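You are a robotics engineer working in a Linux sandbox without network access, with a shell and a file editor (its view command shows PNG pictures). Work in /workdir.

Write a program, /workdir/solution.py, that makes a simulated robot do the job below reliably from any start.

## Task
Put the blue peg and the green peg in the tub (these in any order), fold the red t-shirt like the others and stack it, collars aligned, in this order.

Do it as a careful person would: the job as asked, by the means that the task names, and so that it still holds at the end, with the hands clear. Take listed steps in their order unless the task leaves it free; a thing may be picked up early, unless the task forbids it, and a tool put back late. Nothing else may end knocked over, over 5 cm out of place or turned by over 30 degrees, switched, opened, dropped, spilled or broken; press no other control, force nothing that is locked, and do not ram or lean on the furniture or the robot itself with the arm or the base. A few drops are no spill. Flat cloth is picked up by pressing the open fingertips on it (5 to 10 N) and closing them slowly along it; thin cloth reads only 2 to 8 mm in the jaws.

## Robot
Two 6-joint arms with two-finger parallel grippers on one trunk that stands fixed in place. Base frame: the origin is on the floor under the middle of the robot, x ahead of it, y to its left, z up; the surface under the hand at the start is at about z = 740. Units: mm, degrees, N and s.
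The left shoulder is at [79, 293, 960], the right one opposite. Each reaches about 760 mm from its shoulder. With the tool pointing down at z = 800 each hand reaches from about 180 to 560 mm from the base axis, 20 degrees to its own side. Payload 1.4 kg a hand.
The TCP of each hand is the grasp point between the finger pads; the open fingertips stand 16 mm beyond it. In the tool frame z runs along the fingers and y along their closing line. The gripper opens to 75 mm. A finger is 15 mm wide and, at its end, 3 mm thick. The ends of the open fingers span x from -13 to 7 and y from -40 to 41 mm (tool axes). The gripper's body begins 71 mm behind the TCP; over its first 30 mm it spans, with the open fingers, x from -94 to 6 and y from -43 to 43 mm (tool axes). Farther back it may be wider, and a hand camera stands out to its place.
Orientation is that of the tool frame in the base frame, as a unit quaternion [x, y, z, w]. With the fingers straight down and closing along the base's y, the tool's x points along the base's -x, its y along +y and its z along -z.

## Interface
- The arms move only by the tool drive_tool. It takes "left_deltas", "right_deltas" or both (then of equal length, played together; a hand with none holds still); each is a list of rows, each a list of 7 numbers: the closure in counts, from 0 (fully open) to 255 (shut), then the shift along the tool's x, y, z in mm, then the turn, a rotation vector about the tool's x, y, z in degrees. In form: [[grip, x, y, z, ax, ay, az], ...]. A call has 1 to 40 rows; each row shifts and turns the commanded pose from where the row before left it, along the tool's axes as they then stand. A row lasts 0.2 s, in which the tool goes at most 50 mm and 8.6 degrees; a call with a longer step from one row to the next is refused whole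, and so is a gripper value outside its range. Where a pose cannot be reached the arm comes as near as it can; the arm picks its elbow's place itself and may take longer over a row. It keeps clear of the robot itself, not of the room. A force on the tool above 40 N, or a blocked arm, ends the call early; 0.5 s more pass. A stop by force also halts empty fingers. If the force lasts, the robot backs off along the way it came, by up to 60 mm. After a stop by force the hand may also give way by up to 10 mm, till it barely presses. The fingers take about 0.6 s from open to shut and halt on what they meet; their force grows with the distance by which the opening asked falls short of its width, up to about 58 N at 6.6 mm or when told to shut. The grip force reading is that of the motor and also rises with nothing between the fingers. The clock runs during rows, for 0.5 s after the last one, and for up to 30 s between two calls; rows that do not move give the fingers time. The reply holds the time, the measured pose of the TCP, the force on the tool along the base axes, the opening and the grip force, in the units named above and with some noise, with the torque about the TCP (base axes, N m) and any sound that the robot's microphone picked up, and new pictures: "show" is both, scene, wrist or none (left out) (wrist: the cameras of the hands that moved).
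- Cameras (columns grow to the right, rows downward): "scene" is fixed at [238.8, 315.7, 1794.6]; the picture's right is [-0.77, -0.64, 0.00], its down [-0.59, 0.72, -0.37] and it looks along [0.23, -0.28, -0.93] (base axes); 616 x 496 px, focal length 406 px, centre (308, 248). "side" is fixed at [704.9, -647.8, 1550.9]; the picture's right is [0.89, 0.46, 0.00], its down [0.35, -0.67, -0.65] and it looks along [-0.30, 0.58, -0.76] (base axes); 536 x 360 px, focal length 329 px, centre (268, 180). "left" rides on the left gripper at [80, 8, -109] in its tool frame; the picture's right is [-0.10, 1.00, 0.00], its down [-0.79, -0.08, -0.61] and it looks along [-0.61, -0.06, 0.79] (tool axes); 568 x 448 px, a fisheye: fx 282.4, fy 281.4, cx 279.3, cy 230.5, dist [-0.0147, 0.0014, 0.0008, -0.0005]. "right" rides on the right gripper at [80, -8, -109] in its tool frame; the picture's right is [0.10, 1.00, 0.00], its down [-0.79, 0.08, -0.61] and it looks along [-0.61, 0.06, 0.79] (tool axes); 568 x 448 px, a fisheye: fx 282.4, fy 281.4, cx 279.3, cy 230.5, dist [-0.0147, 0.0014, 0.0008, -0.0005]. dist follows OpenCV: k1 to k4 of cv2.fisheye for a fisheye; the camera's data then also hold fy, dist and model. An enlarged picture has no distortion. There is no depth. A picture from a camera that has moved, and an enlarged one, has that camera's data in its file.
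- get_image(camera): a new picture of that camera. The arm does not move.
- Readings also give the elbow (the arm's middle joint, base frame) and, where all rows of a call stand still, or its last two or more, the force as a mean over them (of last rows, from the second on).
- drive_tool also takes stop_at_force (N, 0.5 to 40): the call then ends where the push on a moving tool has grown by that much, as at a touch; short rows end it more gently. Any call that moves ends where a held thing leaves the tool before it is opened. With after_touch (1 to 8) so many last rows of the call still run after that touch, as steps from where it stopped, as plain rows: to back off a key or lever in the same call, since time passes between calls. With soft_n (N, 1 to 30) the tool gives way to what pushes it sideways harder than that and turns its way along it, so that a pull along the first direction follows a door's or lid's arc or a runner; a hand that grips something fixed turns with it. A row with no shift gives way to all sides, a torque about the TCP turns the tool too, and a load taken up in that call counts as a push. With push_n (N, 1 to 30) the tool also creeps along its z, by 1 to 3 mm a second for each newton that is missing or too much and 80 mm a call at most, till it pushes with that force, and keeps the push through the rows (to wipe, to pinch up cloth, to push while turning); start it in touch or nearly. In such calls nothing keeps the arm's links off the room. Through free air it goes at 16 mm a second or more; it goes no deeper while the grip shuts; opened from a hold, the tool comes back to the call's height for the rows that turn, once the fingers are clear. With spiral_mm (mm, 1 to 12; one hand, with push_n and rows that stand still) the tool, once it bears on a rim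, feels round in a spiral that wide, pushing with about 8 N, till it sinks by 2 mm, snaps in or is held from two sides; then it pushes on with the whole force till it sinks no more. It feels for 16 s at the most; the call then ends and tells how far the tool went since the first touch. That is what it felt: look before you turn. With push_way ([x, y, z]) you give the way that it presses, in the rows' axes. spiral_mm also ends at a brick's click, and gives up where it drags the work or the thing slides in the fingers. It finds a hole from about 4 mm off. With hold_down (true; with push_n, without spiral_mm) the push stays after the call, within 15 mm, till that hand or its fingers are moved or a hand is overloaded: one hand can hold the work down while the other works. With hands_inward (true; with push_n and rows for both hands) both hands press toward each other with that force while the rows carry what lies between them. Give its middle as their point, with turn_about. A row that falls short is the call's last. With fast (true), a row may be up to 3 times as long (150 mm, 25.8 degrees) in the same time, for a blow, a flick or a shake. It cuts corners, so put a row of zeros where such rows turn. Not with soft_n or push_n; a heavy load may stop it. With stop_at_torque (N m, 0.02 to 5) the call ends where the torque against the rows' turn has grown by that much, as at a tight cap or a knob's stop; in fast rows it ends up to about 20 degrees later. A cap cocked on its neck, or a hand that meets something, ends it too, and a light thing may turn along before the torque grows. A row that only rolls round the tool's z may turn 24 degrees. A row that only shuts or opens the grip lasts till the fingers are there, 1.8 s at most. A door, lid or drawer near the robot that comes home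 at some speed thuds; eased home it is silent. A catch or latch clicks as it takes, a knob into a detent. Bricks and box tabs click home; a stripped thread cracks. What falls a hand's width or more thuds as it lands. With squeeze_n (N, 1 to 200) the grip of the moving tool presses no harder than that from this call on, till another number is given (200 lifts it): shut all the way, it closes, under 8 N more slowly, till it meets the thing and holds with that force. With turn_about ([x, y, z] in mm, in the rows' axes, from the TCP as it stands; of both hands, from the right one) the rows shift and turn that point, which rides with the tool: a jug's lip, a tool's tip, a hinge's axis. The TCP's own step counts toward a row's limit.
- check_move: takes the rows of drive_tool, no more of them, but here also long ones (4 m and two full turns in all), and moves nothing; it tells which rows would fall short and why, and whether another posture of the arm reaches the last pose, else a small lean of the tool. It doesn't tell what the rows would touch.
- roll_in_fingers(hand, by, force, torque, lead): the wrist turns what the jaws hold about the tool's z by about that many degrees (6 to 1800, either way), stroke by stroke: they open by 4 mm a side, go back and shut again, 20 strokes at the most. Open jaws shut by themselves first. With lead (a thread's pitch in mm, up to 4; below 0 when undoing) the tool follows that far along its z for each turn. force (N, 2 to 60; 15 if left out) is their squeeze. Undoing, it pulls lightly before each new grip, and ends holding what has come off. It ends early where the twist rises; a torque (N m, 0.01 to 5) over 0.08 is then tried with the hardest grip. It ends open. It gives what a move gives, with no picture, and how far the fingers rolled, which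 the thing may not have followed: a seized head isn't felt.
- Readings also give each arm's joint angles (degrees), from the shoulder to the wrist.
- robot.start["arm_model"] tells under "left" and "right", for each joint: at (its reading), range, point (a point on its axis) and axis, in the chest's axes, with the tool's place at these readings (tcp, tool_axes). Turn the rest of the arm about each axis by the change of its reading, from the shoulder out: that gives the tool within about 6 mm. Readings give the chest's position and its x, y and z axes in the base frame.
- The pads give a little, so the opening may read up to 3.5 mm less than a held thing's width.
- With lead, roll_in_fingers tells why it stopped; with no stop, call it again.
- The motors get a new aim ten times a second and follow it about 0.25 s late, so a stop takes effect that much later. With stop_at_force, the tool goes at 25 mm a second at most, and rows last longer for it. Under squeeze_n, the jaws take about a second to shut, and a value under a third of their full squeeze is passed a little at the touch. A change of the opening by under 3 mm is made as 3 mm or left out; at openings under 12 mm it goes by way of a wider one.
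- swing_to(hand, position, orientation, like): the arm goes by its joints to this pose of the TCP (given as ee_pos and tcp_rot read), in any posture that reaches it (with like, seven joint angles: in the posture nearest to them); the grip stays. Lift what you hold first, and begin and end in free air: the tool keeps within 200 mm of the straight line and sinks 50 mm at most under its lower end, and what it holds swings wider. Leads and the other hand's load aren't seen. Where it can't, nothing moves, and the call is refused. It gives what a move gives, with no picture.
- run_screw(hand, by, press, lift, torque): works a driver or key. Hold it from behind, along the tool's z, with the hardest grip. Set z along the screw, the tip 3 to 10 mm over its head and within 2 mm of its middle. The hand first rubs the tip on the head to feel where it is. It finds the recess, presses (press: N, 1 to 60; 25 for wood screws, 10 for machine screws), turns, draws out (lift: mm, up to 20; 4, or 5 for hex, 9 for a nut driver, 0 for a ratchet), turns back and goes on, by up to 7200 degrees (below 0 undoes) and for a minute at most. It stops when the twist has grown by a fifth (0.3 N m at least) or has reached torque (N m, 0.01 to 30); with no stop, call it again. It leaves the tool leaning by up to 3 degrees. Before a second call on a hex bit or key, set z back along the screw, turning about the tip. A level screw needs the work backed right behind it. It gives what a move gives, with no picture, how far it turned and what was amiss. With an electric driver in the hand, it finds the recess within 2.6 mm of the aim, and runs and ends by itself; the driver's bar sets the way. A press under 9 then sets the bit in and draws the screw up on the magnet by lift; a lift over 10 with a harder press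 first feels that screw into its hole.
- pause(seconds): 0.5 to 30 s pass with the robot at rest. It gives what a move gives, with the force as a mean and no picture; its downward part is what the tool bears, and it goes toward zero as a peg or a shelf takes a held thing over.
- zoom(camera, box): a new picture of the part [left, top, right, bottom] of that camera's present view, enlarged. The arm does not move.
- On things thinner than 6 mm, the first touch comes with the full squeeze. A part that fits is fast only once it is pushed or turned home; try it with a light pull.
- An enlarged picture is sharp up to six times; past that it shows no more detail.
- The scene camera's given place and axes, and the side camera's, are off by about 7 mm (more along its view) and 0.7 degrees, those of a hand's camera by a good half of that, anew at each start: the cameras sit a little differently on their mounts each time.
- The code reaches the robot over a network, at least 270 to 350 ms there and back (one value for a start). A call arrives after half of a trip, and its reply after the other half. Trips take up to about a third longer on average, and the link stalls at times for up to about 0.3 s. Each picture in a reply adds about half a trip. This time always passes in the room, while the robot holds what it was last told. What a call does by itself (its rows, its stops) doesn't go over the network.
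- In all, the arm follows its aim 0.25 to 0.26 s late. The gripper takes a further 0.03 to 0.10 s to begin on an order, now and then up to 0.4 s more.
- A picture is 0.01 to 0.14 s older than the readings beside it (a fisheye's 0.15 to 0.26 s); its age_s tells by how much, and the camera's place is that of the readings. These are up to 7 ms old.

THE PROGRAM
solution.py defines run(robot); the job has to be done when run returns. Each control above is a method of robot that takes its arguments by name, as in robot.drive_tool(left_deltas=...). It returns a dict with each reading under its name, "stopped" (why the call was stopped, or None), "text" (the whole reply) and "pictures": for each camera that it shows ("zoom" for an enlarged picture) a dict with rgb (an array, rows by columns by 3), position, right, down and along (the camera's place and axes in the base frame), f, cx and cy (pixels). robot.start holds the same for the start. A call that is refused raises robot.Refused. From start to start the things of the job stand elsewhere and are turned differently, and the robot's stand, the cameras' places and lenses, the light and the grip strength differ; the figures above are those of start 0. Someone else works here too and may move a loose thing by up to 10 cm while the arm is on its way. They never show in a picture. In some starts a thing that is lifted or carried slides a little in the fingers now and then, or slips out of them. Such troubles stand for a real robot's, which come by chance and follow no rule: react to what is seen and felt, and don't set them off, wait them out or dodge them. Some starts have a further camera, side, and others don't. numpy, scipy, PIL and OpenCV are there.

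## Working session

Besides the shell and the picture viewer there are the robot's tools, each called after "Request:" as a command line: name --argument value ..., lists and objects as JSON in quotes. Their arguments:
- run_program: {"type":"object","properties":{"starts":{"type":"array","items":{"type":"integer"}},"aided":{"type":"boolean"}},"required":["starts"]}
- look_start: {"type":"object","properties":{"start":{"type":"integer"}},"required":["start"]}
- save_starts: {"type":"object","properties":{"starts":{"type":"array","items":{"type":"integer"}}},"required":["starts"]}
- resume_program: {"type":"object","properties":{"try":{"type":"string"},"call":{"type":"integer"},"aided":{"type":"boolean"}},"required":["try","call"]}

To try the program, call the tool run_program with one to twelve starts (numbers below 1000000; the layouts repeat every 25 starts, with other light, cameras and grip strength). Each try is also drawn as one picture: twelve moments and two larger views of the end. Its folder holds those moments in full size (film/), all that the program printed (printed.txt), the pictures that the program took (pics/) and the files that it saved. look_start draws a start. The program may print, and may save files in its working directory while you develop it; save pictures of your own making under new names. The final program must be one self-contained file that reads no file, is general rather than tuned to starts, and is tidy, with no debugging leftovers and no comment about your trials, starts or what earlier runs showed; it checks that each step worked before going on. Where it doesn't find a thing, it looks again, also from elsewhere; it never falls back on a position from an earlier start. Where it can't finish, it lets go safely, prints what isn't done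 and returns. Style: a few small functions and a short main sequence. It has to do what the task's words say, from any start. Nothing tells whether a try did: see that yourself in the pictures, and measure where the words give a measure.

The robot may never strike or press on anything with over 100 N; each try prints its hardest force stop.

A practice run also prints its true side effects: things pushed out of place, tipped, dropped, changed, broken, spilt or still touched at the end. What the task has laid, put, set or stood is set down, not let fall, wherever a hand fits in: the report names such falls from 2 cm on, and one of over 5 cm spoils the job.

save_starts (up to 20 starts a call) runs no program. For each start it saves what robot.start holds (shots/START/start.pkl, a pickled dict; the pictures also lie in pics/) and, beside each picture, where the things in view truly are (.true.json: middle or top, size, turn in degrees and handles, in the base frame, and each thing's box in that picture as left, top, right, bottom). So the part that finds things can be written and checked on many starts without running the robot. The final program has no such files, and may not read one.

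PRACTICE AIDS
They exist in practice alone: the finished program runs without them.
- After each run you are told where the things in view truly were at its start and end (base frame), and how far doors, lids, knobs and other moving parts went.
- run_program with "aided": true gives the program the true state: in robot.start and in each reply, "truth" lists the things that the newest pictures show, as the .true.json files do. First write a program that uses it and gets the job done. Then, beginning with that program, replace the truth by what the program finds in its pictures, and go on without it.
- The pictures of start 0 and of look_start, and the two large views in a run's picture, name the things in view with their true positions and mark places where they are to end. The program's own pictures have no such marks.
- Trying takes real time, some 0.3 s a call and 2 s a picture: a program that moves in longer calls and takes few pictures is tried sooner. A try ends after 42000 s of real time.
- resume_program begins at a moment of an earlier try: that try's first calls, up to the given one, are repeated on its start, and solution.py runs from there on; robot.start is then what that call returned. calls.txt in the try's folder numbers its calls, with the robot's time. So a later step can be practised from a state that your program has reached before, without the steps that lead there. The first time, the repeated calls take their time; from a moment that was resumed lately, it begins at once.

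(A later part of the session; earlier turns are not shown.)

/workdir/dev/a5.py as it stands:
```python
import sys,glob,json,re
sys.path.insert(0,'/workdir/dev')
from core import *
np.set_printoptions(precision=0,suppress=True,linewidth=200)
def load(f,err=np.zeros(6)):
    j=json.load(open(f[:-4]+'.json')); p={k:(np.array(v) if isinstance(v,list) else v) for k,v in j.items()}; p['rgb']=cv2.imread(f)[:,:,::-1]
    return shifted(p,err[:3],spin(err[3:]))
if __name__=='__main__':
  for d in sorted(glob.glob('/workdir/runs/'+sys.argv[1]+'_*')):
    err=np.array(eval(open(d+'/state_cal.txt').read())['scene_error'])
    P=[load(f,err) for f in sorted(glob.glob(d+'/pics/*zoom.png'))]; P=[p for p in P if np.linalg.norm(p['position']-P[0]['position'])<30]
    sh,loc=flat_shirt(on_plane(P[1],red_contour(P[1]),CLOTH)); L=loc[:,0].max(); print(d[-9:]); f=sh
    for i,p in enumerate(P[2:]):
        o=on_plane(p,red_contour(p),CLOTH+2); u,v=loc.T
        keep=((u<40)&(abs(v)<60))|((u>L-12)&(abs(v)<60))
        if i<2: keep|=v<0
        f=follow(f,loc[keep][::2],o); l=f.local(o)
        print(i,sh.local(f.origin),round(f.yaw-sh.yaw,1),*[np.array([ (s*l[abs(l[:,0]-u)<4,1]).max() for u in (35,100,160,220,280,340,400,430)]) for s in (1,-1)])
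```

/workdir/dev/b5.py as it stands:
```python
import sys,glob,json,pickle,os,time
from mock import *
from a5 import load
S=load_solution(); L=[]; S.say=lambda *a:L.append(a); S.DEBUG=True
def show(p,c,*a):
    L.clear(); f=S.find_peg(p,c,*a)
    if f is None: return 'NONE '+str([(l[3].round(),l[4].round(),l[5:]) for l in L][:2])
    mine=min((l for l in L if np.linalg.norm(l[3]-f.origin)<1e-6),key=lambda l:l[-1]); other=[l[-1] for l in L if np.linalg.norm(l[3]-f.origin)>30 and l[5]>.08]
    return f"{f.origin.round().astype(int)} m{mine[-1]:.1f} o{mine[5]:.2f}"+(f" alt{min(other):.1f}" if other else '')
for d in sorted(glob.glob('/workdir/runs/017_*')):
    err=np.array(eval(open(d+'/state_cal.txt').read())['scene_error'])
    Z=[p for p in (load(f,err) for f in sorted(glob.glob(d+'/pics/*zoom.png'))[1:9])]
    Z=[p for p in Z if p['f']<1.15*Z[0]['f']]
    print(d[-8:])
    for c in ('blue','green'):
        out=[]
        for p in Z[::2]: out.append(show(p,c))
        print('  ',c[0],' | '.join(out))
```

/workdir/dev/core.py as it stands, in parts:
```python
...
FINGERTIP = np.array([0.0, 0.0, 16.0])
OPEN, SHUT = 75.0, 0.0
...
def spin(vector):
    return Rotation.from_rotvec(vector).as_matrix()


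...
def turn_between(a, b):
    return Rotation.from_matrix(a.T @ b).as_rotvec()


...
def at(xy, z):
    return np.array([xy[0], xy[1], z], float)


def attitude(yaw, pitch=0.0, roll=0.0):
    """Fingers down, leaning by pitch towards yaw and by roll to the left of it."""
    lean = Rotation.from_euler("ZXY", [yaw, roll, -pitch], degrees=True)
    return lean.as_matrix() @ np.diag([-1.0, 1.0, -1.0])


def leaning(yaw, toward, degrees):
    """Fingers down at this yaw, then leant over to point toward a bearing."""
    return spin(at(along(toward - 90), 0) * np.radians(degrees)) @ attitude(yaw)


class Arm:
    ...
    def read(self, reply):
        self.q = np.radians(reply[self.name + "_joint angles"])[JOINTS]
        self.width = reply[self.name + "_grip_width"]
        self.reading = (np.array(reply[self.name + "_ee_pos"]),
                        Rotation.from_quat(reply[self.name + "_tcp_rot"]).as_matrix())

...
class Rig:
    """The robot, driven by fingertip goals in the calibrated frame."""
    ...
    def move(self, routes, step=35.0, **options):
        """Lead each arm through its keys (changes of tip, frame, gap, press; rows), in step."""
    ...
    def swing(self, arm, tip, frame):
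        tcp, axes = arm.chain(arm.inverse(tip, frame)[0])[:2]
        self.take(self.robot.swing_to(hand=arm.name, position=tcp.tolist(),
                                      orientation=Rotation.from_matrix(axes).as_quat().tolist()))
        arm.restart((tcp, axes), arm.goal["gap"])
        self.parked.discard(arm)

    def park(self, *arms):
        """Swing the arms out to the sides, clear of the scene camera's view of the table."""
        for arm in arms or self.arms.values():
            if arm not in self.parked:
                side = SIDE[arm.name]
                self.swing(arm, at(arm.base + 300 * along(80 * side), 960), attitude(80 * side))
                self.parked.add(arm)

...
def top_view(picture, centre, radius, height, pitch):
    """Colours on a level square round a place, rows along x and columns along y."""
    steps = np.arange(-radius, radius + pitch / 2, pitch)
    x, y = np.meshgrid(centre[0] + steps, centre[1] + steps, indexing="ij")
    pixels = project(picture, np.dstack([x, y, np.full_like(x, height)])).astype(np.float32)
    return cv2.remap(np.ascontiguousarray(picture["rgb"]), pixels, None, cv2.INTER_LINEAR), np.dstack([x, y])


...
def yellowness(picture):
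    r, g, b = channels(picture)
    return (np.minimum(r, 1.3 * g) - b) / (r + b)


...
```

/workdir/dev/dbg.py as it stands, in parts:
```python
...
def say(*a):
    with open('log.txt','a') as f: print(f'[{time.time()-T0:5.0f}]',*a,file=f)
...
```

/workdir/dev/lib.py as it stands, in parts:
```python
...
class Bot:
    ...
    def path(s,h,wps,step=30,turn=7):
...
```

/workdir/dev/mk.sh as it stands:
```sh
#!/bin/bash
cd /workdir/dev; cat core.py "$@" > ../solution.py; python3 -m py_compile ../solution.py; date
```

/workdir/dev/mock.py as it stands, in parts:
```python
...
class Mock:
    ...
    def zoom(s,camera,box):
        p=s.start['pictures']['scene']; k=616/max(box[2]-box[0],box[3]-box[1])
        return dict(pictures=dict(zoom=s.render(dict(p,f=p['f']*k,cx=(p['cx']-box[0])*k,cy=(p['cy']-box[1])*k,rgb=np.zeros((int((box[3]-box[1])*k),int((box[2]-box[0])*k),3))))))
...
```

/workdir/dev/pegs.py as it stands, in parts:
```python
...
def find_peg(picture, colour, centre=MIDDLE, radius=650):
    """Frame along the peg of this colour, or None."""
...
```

```bash
cd /workdir/dev; cat > b7.py <<'E'
exec(open('b5.py').read().split('for d in sorted')[0])
for d in sorted(glob.glob('/workdir/runs/017_*'))+sorted(glob.glob('/workdir/runs/014_*')):
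    err=np.array(eval(open(d+'/state_cal.txt').read())['scene_error']) if os.path.exists(d+'/state_cal.txt') else np.zeros(6)
    p=load(sorted(glob.glob(d+'/pics/*zoom.png'))[1],err)
    L.clear(); f=S.find_peg(p,'blue')
    def y(place): return np.percentile(S.yellowness(dict(rgb=S.top_view(p,place,40,750,2.)[0])),90)
    alts=[l for l in L if np.linalg.norm(l[3]-f.origin)>30 and l[-1]<2.2 and l[5]>.08]
    print(d[-11:],'own y %.2f'%y(f.origin),[(l[2],l[3].round(),l[4].round(),l[5:],round(float(y(l[3])),2)) for l in sorted(alts,key=lambda l:l[-1])[:1]])
E
python3 b7.py | sed 's/np.float64//g;s/array//g'
```

```text
/017_start0 own y 0.09 []
017_start12 own y 0.08 [(0.0, ([ 361., -412.]), ([85., 22.]), (0.2, -0.15, (0.68)), 0.39)]
017_start26 own y 0.11 [(-0.2, ([ 379., -407.]), ([89., 17.]), (0.09, -0.23, (1.7)), 0.42)]
017_start30 own y 0.04 [(0.1, ([ 379., -332.]), ([84., 12.]), (0.27, -0.06, (1.4)), 0.36)]
017_start34 own y 0.11 [(0.0, ([ 423., -424.]), ([98., 26.]), (0.17, -0.23, (2.05)), 0.4)]
/017_start4 own y 0.12 []
017_start52 own y 0.12 []
017_start56 own y 0.13 [(-0.2, ([ 327., -374.]), ([89., 11.]), (0.13, -0.3, (2.15)), 0.45)]
017_start61 own y 0.10 []
017_start78 own y 0.11 [(0.0, ([ 448., -344.]), ([79., 15.]), (0.22, -0.23, (1.28)), 0.44)]
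/017_start8 own y 0.13 []
017_start82 own y 0.11 [(0.0, ([ 423., -385.]), ([84., 15.]), (0.23, -0.23, (1.12)), 0.44)]
/014_start1 own y 0.14 [(0.1, ([ 373., -393.]), ([92., 23.]), (0.19, -0.3, (1.5)), 0.46)]
014_start10 own y 0.14 [(-0.2, ([ 444., -395.]), ([96., 25.]), (0.13, -0.28, (1.83)), 0.44)]
014_start11 own y 0.13 []
014_start12 own y 0.08 [(0.0, ([ 362., -413.]), ([85., 22.]), (0.19, -0.14, (0.67)), 0.39)]
/014_start2 own y 0.11 []
/014_start3 own y 0.09 []
/014_start4 own y 0.12 []
/014_start5 own y 0.15 []
/014_start6 own y 0.13 []
/014_start9 own y 0.12 []
```

```bash
cd /workdir/dev; cat > p1.py <<'E'

def rows_for(arm,poses):
    place,frame=arm.command; rows=[]
    for tip,fr in poses:
        end=tip-fr@FINGERTIP
        rows.append([255,*(frame.T@(end-place)).tolist(),*np.degrees(turn_between(frame,fr)).tolist()]); place,frame=end,fr
    return rows
def experiment(robot):
    import re
    rig=Rig(robot); rig.park(); L,R=rig.left,rig.right
    rig.swing(L,at([380,100],920),attitude(0))
    rig.move({L:[dict(tip=np.array([380,-150,900.]),frame=leaning(0,-90,60),gap=SHUT),dict(tip=np.array([360,-270,900.]),frame=leaning(0,-90,74))]})
    first=True
    for y,z,rho,splay in product((-270,-380),(795,835,875),(0,15,30),(0,-20)):
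        fr=spin(np.array([0,np.radians(rho),0]))@leaning(splay,splay-90,74)
        xs=np.arange(330,170,-5)
        t=robot.check_move(left_deltas=rows_for(L,[(np.array([x,y,z],float),fr) for x in xs]))['text']
        if first: say(t); first=False
        m=re.search(r'ows? (\d+)',t); x=xs[int(m.group(1))-1] if m else 0
        say(y,z,rho,splay,'x',x,'cam',np.array([x,y,z])+fr@[80,0,-125],t[:110].replace('\n',' '))
E
./mk.sh dbg.py pegs.py cloth.py p1.py
```

```text
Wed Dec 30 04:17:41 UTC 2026
```

Request:
run_program --starts '[1]'

```text
start 1: the program ran to its end; ended at 24 s after 40 calls; force stops 0; side effects: none; picture: runs/018_start1/film.png
truly, at the start (base frame, mm): blue peg middle [649.0, 306.0, 747.0], turned 142.0 degrees; peg tub top [574.0, -357.0, 744.0], turned -56.0 degrees; green peg middle [241.0, 252.0, 747.0], turned -48.0 degrees; red t-shirt middle [401.0, -35.0, 742.0], its own corners (two of the hem, then the upper outer ends) [[621.0, 146.0, 742.0], [643.0, -186.0, 742.0], [303.0, -295.0, 743.0], [269.0, 209.0, 743.0]], the middle of its top edge [199.0, -49.0, 742.0], 100% lying open; black key stem middle [320.0, 745.0, 764.0], turned -90.0 degrees; brass contact rail middle [385.0, 727.0, 755.0], turned -90.0 degrees; black key stem middle [320.0, 780.0, 764.0], turned -90.0 degrees; folded yellow t-shirt middle [276.0, -421.0, 771.0], turned -91.0 degrees; black key stem middle [320.0, 815.0, 764.0], turned -90.0 degrees; folded blue t-shirt middle [287.0, -430.0, 750.0], turned -93.0 degrees
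truly, at the end (base frame, mm): blue peg middle [649.0, 306.0, 747.0], turned 142.0 degrees; peg tub top [574.0, -357.0, 744.0], turned -56.0 degrees; green peg middle [241.0, 252.0, 747.0], turned -48.0 degrees; red t-shirt middle [401.0, -35.0, 742.0], its own corners (two of the hem, then the upper outer ends) [[621.0, 146.0, 742.0], [643.0, -186.0, 742.0], [303.0, -295.0, 743.0], [269.0, 209.0, 743.0]], the middle of its top edge [199.0, -49.0, 742.0], 100% lying open; folded yellow t-shirt middle [276.0, -421.0, 771.0], turned -91.0 degrees; folded blue t-shirt middle [287.0, -430.0, 750.0], turned -93.0 degrees; tub middle [574.0, -357.0, 765.0], turned -56.0 degrees; white test lead middle [262.0, -714.0, 743.0]; red test lead middle [262.0, -816.0, 743.0]; white test plug middle [380.0, -690.0, 746.0], turned -90.0 degrees; white test plug middle [380.0, -738.0, 746.0], turned -90.0 degrees; red test plug middle [380.0, -792.0, 746.0], turned -90.0 degrees; red test plug middle [380.0, -840.0, 746.0], turned -90.0 degrees
```

```bash
cd /workdir/runs; cut -c8-420 018_start1/log.txt | cut -c1-190
```

```text
    9.9 experiment l goal [ 360. -270.  900.] off [-3.7  2.6 -5.6] rot [-1.1  0.6 -0.2] F [-4.3  4.1  1. ] w 0.0 
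 left hand would fall short: row 15, 16, 17, 18, 19, 20, 21, 22, 23, 24, 25, 26, 27, 28, 29, 30, 31, 32 (row 15: the arm would meet the robot's body; short by 6.0 mm and 0.0 degrees; no clea
 -270 795 0 0 x 260 cam [ 180.  -149.8  829.5] left hand would fall short: row 15, 16, 17, 18, 19, 20, 21, 22, 23, 24, 25, 26, 27, 28, 29, 30, 31, 32 (row 15
 -270 795 0 -20 x 210 cam [ 175.9 -129.7  829.5] left hand would fall short: row 25, 26, 27, 28, 29, 30, 31, 32 (row 25: the arm would meet the robot's body; s
 -270 795 15 0 x 250 cam [ 181.6 -149.8  849. ] left hand would fall short: row 17, 18, 19, 20, 21, 22, 23, 24, 25, 26, 27, 28, 29, 30, 31, 32 (row 17: the ar
 -270 795 15 -20 x 195 cam [ 171.  -129.7  837.1] left hand would fall short: row 28, 29, 30, 31, 32 (row 28: the arm would meet the robot's body; short by 7.0 
 -270 795 30 0 x 230 cam [ 177.9 -149.8  864.8] left hand would fall short: row 21, 22, 23, 24, 25, 26, 27, 28, 29, 30, 31, 32 (row 21: the arm would meet the
 -270 795 30 -20 x 190 cam [ 177.7 -129.7  841.9] left hand would fall short: row 29, 30, 31, 32 (row 29: the arm would meet the robot's body; short by 5.0 mm a
 -270 835 0 0 x 260 cam [ 180.  -149.8  869.5] left hand would fall short: row 15, 16, 17, 18, 19, 20, 21, 22, 23, 24, 25, 26, 27, 28, 29, 30, 31, 32 (row 15
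 -270 835 0 -20 x 205 cam [ 170.9 -129.7  869.5] left hand would fall short: row 26, 27, 28, 29, 30, 31, 32 (row 26: the arm would meet the robot's body; short
 -270 835 15 0 x 0 cam [ -68.4 -149.8  889. ] every row is in reach
 -270 835 15 -20 x 190 cam [ 166.  -129.7  877.1] left hand would fall short: row 29, 30, 31, 32 (row 29: the arm would meet the robot's body; short by 4.0 mm a
 -270 835 30 0 x 0 cam [ -52.1 -149.8  904.8] every row is in reach
 -270 835 30 -20 x 0 cam [ -12.3 -129.7  881.9] every row is in reach
 -270 875 0 0 x 0 cam [ -80.  -149.8  909.5] every row is in reach
 -270 875 0 -20 x 0 cam [ -34.1 -129.7  909.5] every row is in reach
 -270 875 15 0 x 0 cam [ -68.4 -149.8  929. ] every row is in reach
 -270 875 15 -20 x 0 cam [ -24.  -129.7  917.1] every row is in reach
 -270 875 30 0 x 0 cam [ -52.1 -149.8  944.8] every row is in reach
 -270 875 30 -20 x 0 cam [ -12.3 -129.7  921.9] every row is in reach
 -380 795 0 0 x 260 cam [ 180.  -259.8  829.5] left hand would fall short: row 15, 16, 17, 18, 19, 20, 21, 22, 23, 24, 25, 26, 27, 28, 29, 30, 31, 32 (row 15
 -380 795 0 -20 x 330 cam [ 295.9 -239.7  829.5] left hand would fall short: row 1, 2, 3, 4, 5, 6, 7, 8, 9, 10, 11, 12, 13, 14, 15, 16, 17, 18, 25, 26, 27, 28,
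 -380 795 15 0 x 330 cam [ 261.6 -259.8  849. ] left hand would fall short: row 1, 2, 17, 18, 19, 20, 21, 22, 23, 24, 25, 26, 27, 28, 29, 30, 31, 32 (row 1: t
 -380 795 15 -20 x 330 cam [ 306.  -239.7  837.1] left hand would fall short: row 1, 2, 3, 4, 5, 6, 7, 8, 9, 10, 11, 12, 13, 14, 15, 16, 17, 18, 19, 20, 21, 22,
 -380 795 30 0 x 330 cam [ 277.9 -259.8  864.8] left hand would fall short: row 1, 2, 3, 4, 21, 22, 23, 24, 25, 26, 27, 28, 29, 30, 31, 32 (row 1: the arm is 
 -380 795 30 -20 x 330 cam [ 317.7 -239.7  841.9] left hand would fall short: row 1, 2, 3, 4, 5, 6, 7, 8, 9, 10, 11, 12, 13, 14, 15, 16, 17, 18, 19, 20, 21, 22,
 -380 835 0 0 x 255 cam [ 175.  -259.8  869.5] left hand would fall short: row 16, 17, 18, 19, 20, 21, 22, 23, 24, 25, 26, 27, 28, 29, 30, 31, 32 (row 16: th
 -380 835 0 -20 x 330 cam [ 295.9 -239.7  869.5] left hand would fall short: row 1, 2, 3, 4, 5, 6, 7, 8, 9, 10, 11, 12, 13, 14, 15, 16, 26, 27, 28, 29, 30, 31,
 -380 835 15 0 x 185 cam [ 116.6 -259.8  889. ] left hand would fall short: row 30, 31, 32 (row 30: the arm would meet the robot's body; short by 6.0 mm and 0
 -380 835 15 -20 x 330 cam [ 306.  -239.7  877.1] left hand would fall short: row 1, 2, 3, 4, 5, 6, 7, 8, 9, 10, 11, 12, 13, 14, 15, 16, 17, 18, 19, 29, 30, 31,
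 -380 835 30 0 x 330 cam [ 277.9 -259.8  904.8] left hand would fall short: row 1 (row 1: the arm is stretched; short by 6.0 mm and 1.0 degrees; another postu
 -380 835 30 -20 x 330 cam [ 317.7 -239.7  881.9] left hand would fall short: row 1, 2, 3, 4, 5, 6, 7, 8, 9, 10, 11, 12, 13, 14, 15, 16, 17, 18, 19, 20, 21, 22 
 -380 875 0 0 x 185 cam [ 105.  -259.8  909.5] left hand would fall short: row 30, 31, 32 (row 30: the arm would meet the robot's body; short by 5.0 mm and 0
 -380 875 0 -20 x 330 cam [ 295.9 -239.7  909.5] left hand would fall short: row 1, 2, 3, 4, 5, 6, 7, 8, 9, 10, 11, 12, 13, 14, 15 (row 1: the arm is stretched
 -380 875 15 0 x 0 cam [ -68.4 -259.8  929. ] every row is in reach
 -380 875 15 -20 x 330 cam [ 306.  -239.7  917.1] left hand would fall short: row 1, 2, 3, 4, 5, 6, 7, 8, 9, 10, 11, 12, 13, 14, 15, 16 (row 1: the arm is stret
 -380 875 30 0 x 0 cam [ -52.1 -259.8  944.8] every row is in reach
 -380 875 30 -20 x 330 cam [ 317.7 -239.7  921.9] left hand would fall short: row 1, 2, 3, 4, 5, 6, 7, 8, 9, 10, 11, 12, 13, 14, 15, 16, 17, 18 (row 1: the arm 
```

```bash
cd /workdir/runs; for s in 52 8 34 82; do echo == $s; grep -E " (stack|lay_off|scoop_up) " 017_start$s/log.txt | cut -c16-175 | sed 's/rot \[[^]]*\]//' | tail -12; done; grep -E "^truly|red t-shirt" 017_start52/printed.txt | head -3
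```

```text
== 52
scoop_up l goal [377.6  46.1 767.8] off [-0.7  0.8  1.9]  F [-2.   3.1  4.3] w 49.7 
scoop_up r goal [393.6 -69.5 765.6] off [ 2.4 -3.5  2.1]  F [ 4.8 -3.9 -2.5] w 50.1 
scoop_up l goal [376.5  54.2 749.5] off [ 1.3 -3.1  3.3]  F [-1.   0.2  3.6] w 5.8 
scoop_up r goal [394.7 -77.6 747.3] off [0.2 1.8 2.8]  F [-4.   1.4  3.9] w 5.5 
stack l goal [ 304.2 -324.5  889.7] off [-1.1  1.9 -0.5]  F [-4.2  7.   1.9] w 6.0 
stack r goal [ 310.  -418.   886.7] off [ 2.2 -0.5  1.9]  F [-3.9  4.9 -0.4] w 5.8 
stack l goal [ 304.2 -324.5  811.7] off [-0.6  1.1  0.3]  F [-2.3  6.   4.5] w 6.0 
stack r goal [ 311.6 -443.2  808.7] off [1.4 0.9 1.5]  F [-4.3  4.4  0.6] w 5.8 
stack l goal [ 304.2 -324.5  797.4] off [-0.8 -0.7  5.8]  F [-3.6  5.   4.1] w 6.0 
stack r goal [ 312.5 -457.9  793.2] off [1.2 4.6 4.7]  F [-2.7  6.2  2.6] w 5.8 
lay_off l goal [ 304.3 -274.7  815.1] off [-3.  -0.6 -4.8]  F [ 2.1 -5.4 -4.1] w 25.5 
lay_off r goal [ 312.1 -503.4  807.9] off [1.5 0.3 2. ]  F [-2.2  5.9  1.2] w 25.3 
== 8
scoop_up l goal [393.2  57.4 765.5] off [ 1.2 -0.2  1.6]  F [ 6.1  1.1 -3.1] w 48.0 
scoop_up r goal [389.7 -49.  765.9] off [-0.1 -1.6  2.2]  F [ 0.8 -1.4  2.8] w 50.0 
scoop_up l goal [395.   65.4 747.3] off [-0.3 -3.1  5.3]  F [-3.5 -1.   1.9] w 9.0 
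scoop_up r goal [389.2 -57.1 747.6] off [-2.2  1.7  1.9]  F [-3.3 -0.2  3.1] w 5.5 
stack l goal [ 301.8 -382.   889.7] off [-1.4  1.8 -5.7]  F [-6.2 11.   1.6] w 8.2 
stack r goal [ 323.9 -474.2  885.3] off [0.4 3.7 0.2]  F [-4.7  4.  -0.9] w 6.0 
stack l goal [ 282.3 -386.6  811.7] off [ 1.5 -0.2  5.3]  F [-4.4 10.1  4.6] w 8.0 
stack r goal [ 308.4 -495.7  807.3] off [-0.1  4.9  1.6]  F [-5.   4.2  1. ] w 6.0 
stack l goal [ 282.3 -386.6  792.4] off [ 2.8 -2.5 18.5]  F [-4.5  9.   5.3] w 8.0 
stack r goal [ 310.8 -506.1  791.6] off [-0.5  8.1  5.3]  F [-3.   6.7  2.8] w 6.0 
lay_off l goal [ 282.1 -336.8  810.1] off [-2.5  0.3 -8.8]  F [ 3.8 -8.2 -4.1] w 25.8 
lay_off r goal [ 309.1 -550.9  804.9] off [ 2.3 -0.6 -1.6]  F [-3.9  5.  -0.1] w 25.8 
== 34
scoop_up l goal [420.7  77.  765.5] off [-1.2 -0.2  1. ]  F [ 4.3  1.4 -3.7] w 49.8 
scoop_up r goal [415.3 -55.3 764.1] off [ 1.3 -0.8  3.2]  F [ 1. -1.  2.] w 49.6 
scoop_up l goal [421.   85.1 747.2] off [-0.6 -2.1  3.5]  F [-3.1 -1.9  4. ] w 6.8 
scoop_up r goal [415.  -63.4 745.8] off [0.5 2.7 3.2]  F [-4.6 -0.2  3.8] w 6.7 
stack l goal [ 349.4 -377.6  889.7] off [-1.2 -0.7  1.2]  F [-2.4  4.1  1.6] w 6.3 
stack r goal [ 349.4 -498.3  884.9] off [-1.9  3.1  2. ]  F [-6.   5.6 -0.9] w 5.9 
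stack l goal [ 329.4 -377.6  811.7] off [2.5 0.7 2. ]  F [-5.  10.5  3.8] w 6.3 
stack r goal [ 329.4 -515.6  806.9] off [1.4 3.7 2.5]  F [-3.4  5.1  1. ] w 5.9 
stack l goal [ 329.4 -377.6  795.7] off [ 3.7 -0.8  9. ]  F [-5.7 10.2  5. ] w 6.3 
stack r goal [ 329.4 -526.3  790.4] off [0.8 6.8 6. ]  F [-4.1  6.2  3. ] w 6.1 
lay_off l goal [ 329.4 -327.8  813.4] off [-2.  -0.2 -6.3]  F [ 5.8 -7.1 -4.7] w 25.6 
lay_off r goal [ 329.4 -570.8  803.3] off [1.6 0.  2.7]  F [-4.3  5.6  0.6] w 26.0 
== 82
scoop_up l goal [367.7 111.4 764.7] off [-1.8  2.   0.2]  F [ 3.3  3.1 -3. ] w 50.7 
scoop_up r goal [381.   -0.6 765.4] off [ 0.3 -3.4  0.2]  F [ 2.3 -2.6  1.2] w 49.5 
scoop_up l goal [366.7 119.5 746.4] off [ 4.2 -1.6  3.2]  F [-1.8 -0.4  3.1] w 6.2 
scoop_up r goal [381.9  -8.7 747.1] off [1.3 2.6 2.1]  F [-2.4 -0.9  3.9] w 8.2 
stack l goal [ 360.8 -326.8  889.7] off [-1.3 -0.3  0. ]  F [-6.3  7.3  1.2] w 5.5 
stack r goal [ 363.3 -428.2  886. ] off [ 0.6  3.6 -0.3]  F [-5.2  3.9 -1. ] w 7.0 
stack l goal [ 320.8 -327.8  811.7] off [ 2.1 -0.1  2.2]  F [-3.5  7.1  3.7] w 5.5 
stack r goal [ 323.7 -446.5  808. ] off [0.5 3.2 0.6]  F [-4.5  4.5  0.8] w 7.0 
stack l goal [ 320.8 -327.8  795.5] off [ 2.6 -1.2  7.9]  F [-4.1  6.3  4.9] w 5.5 
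stack r goal [ 324.  -457.2  793.4] off [-0.9  5.8  3. ]  F [-3.1  4.6  2.3] w 7.4 
lay_off l goal [ 320.9 -278.   813.1] off [-0.6  0.9 -7. ]  F [ 4.6 -5.5 -4.1] w 26.1 
lay_off r goal [ 323.8 -502.3  807.4] off [ 1.  -0.3 -0.2]  F [-4.2  4.8  1. ] w 25.7 
```

```bash
cd /workdir/dev; python3 - <<'E'
import glob,cv2,numpy as np
O=[]
for s in (12,30,34,4,52,56,61,78,8,82):
    F=sorted(glob.glob(f'/workdir/runs/017_start{s}/o*.png'))
    for f in (F[-3],F[-1]):
        im=cv2.imread(f); r=(im[...,2].astype(int)>1.6*im[...,1].astype(int)+10); ys,xs=np.nonzero(r); y1=ys.max()+5; xc=int(xs[ys>y1-25].mean())
        c=cv2.copyMakeBorder(im,100,100,100,100,0)[y1+100-260:y1+100,xc+100-160:xc+100+160]; c=np.clip(c*1.35,0,255).astype(np.uint8)
        cv2.putText(c,str(s),(3,14),0,.5,(0,255,255),1); O.append(c)
cv2.imwrite('/workdir/m0.png',np.vstack([np.hstack(O[k:k+4]) for k in range(0,20,4)]))
E
```

```text
(no output)
```

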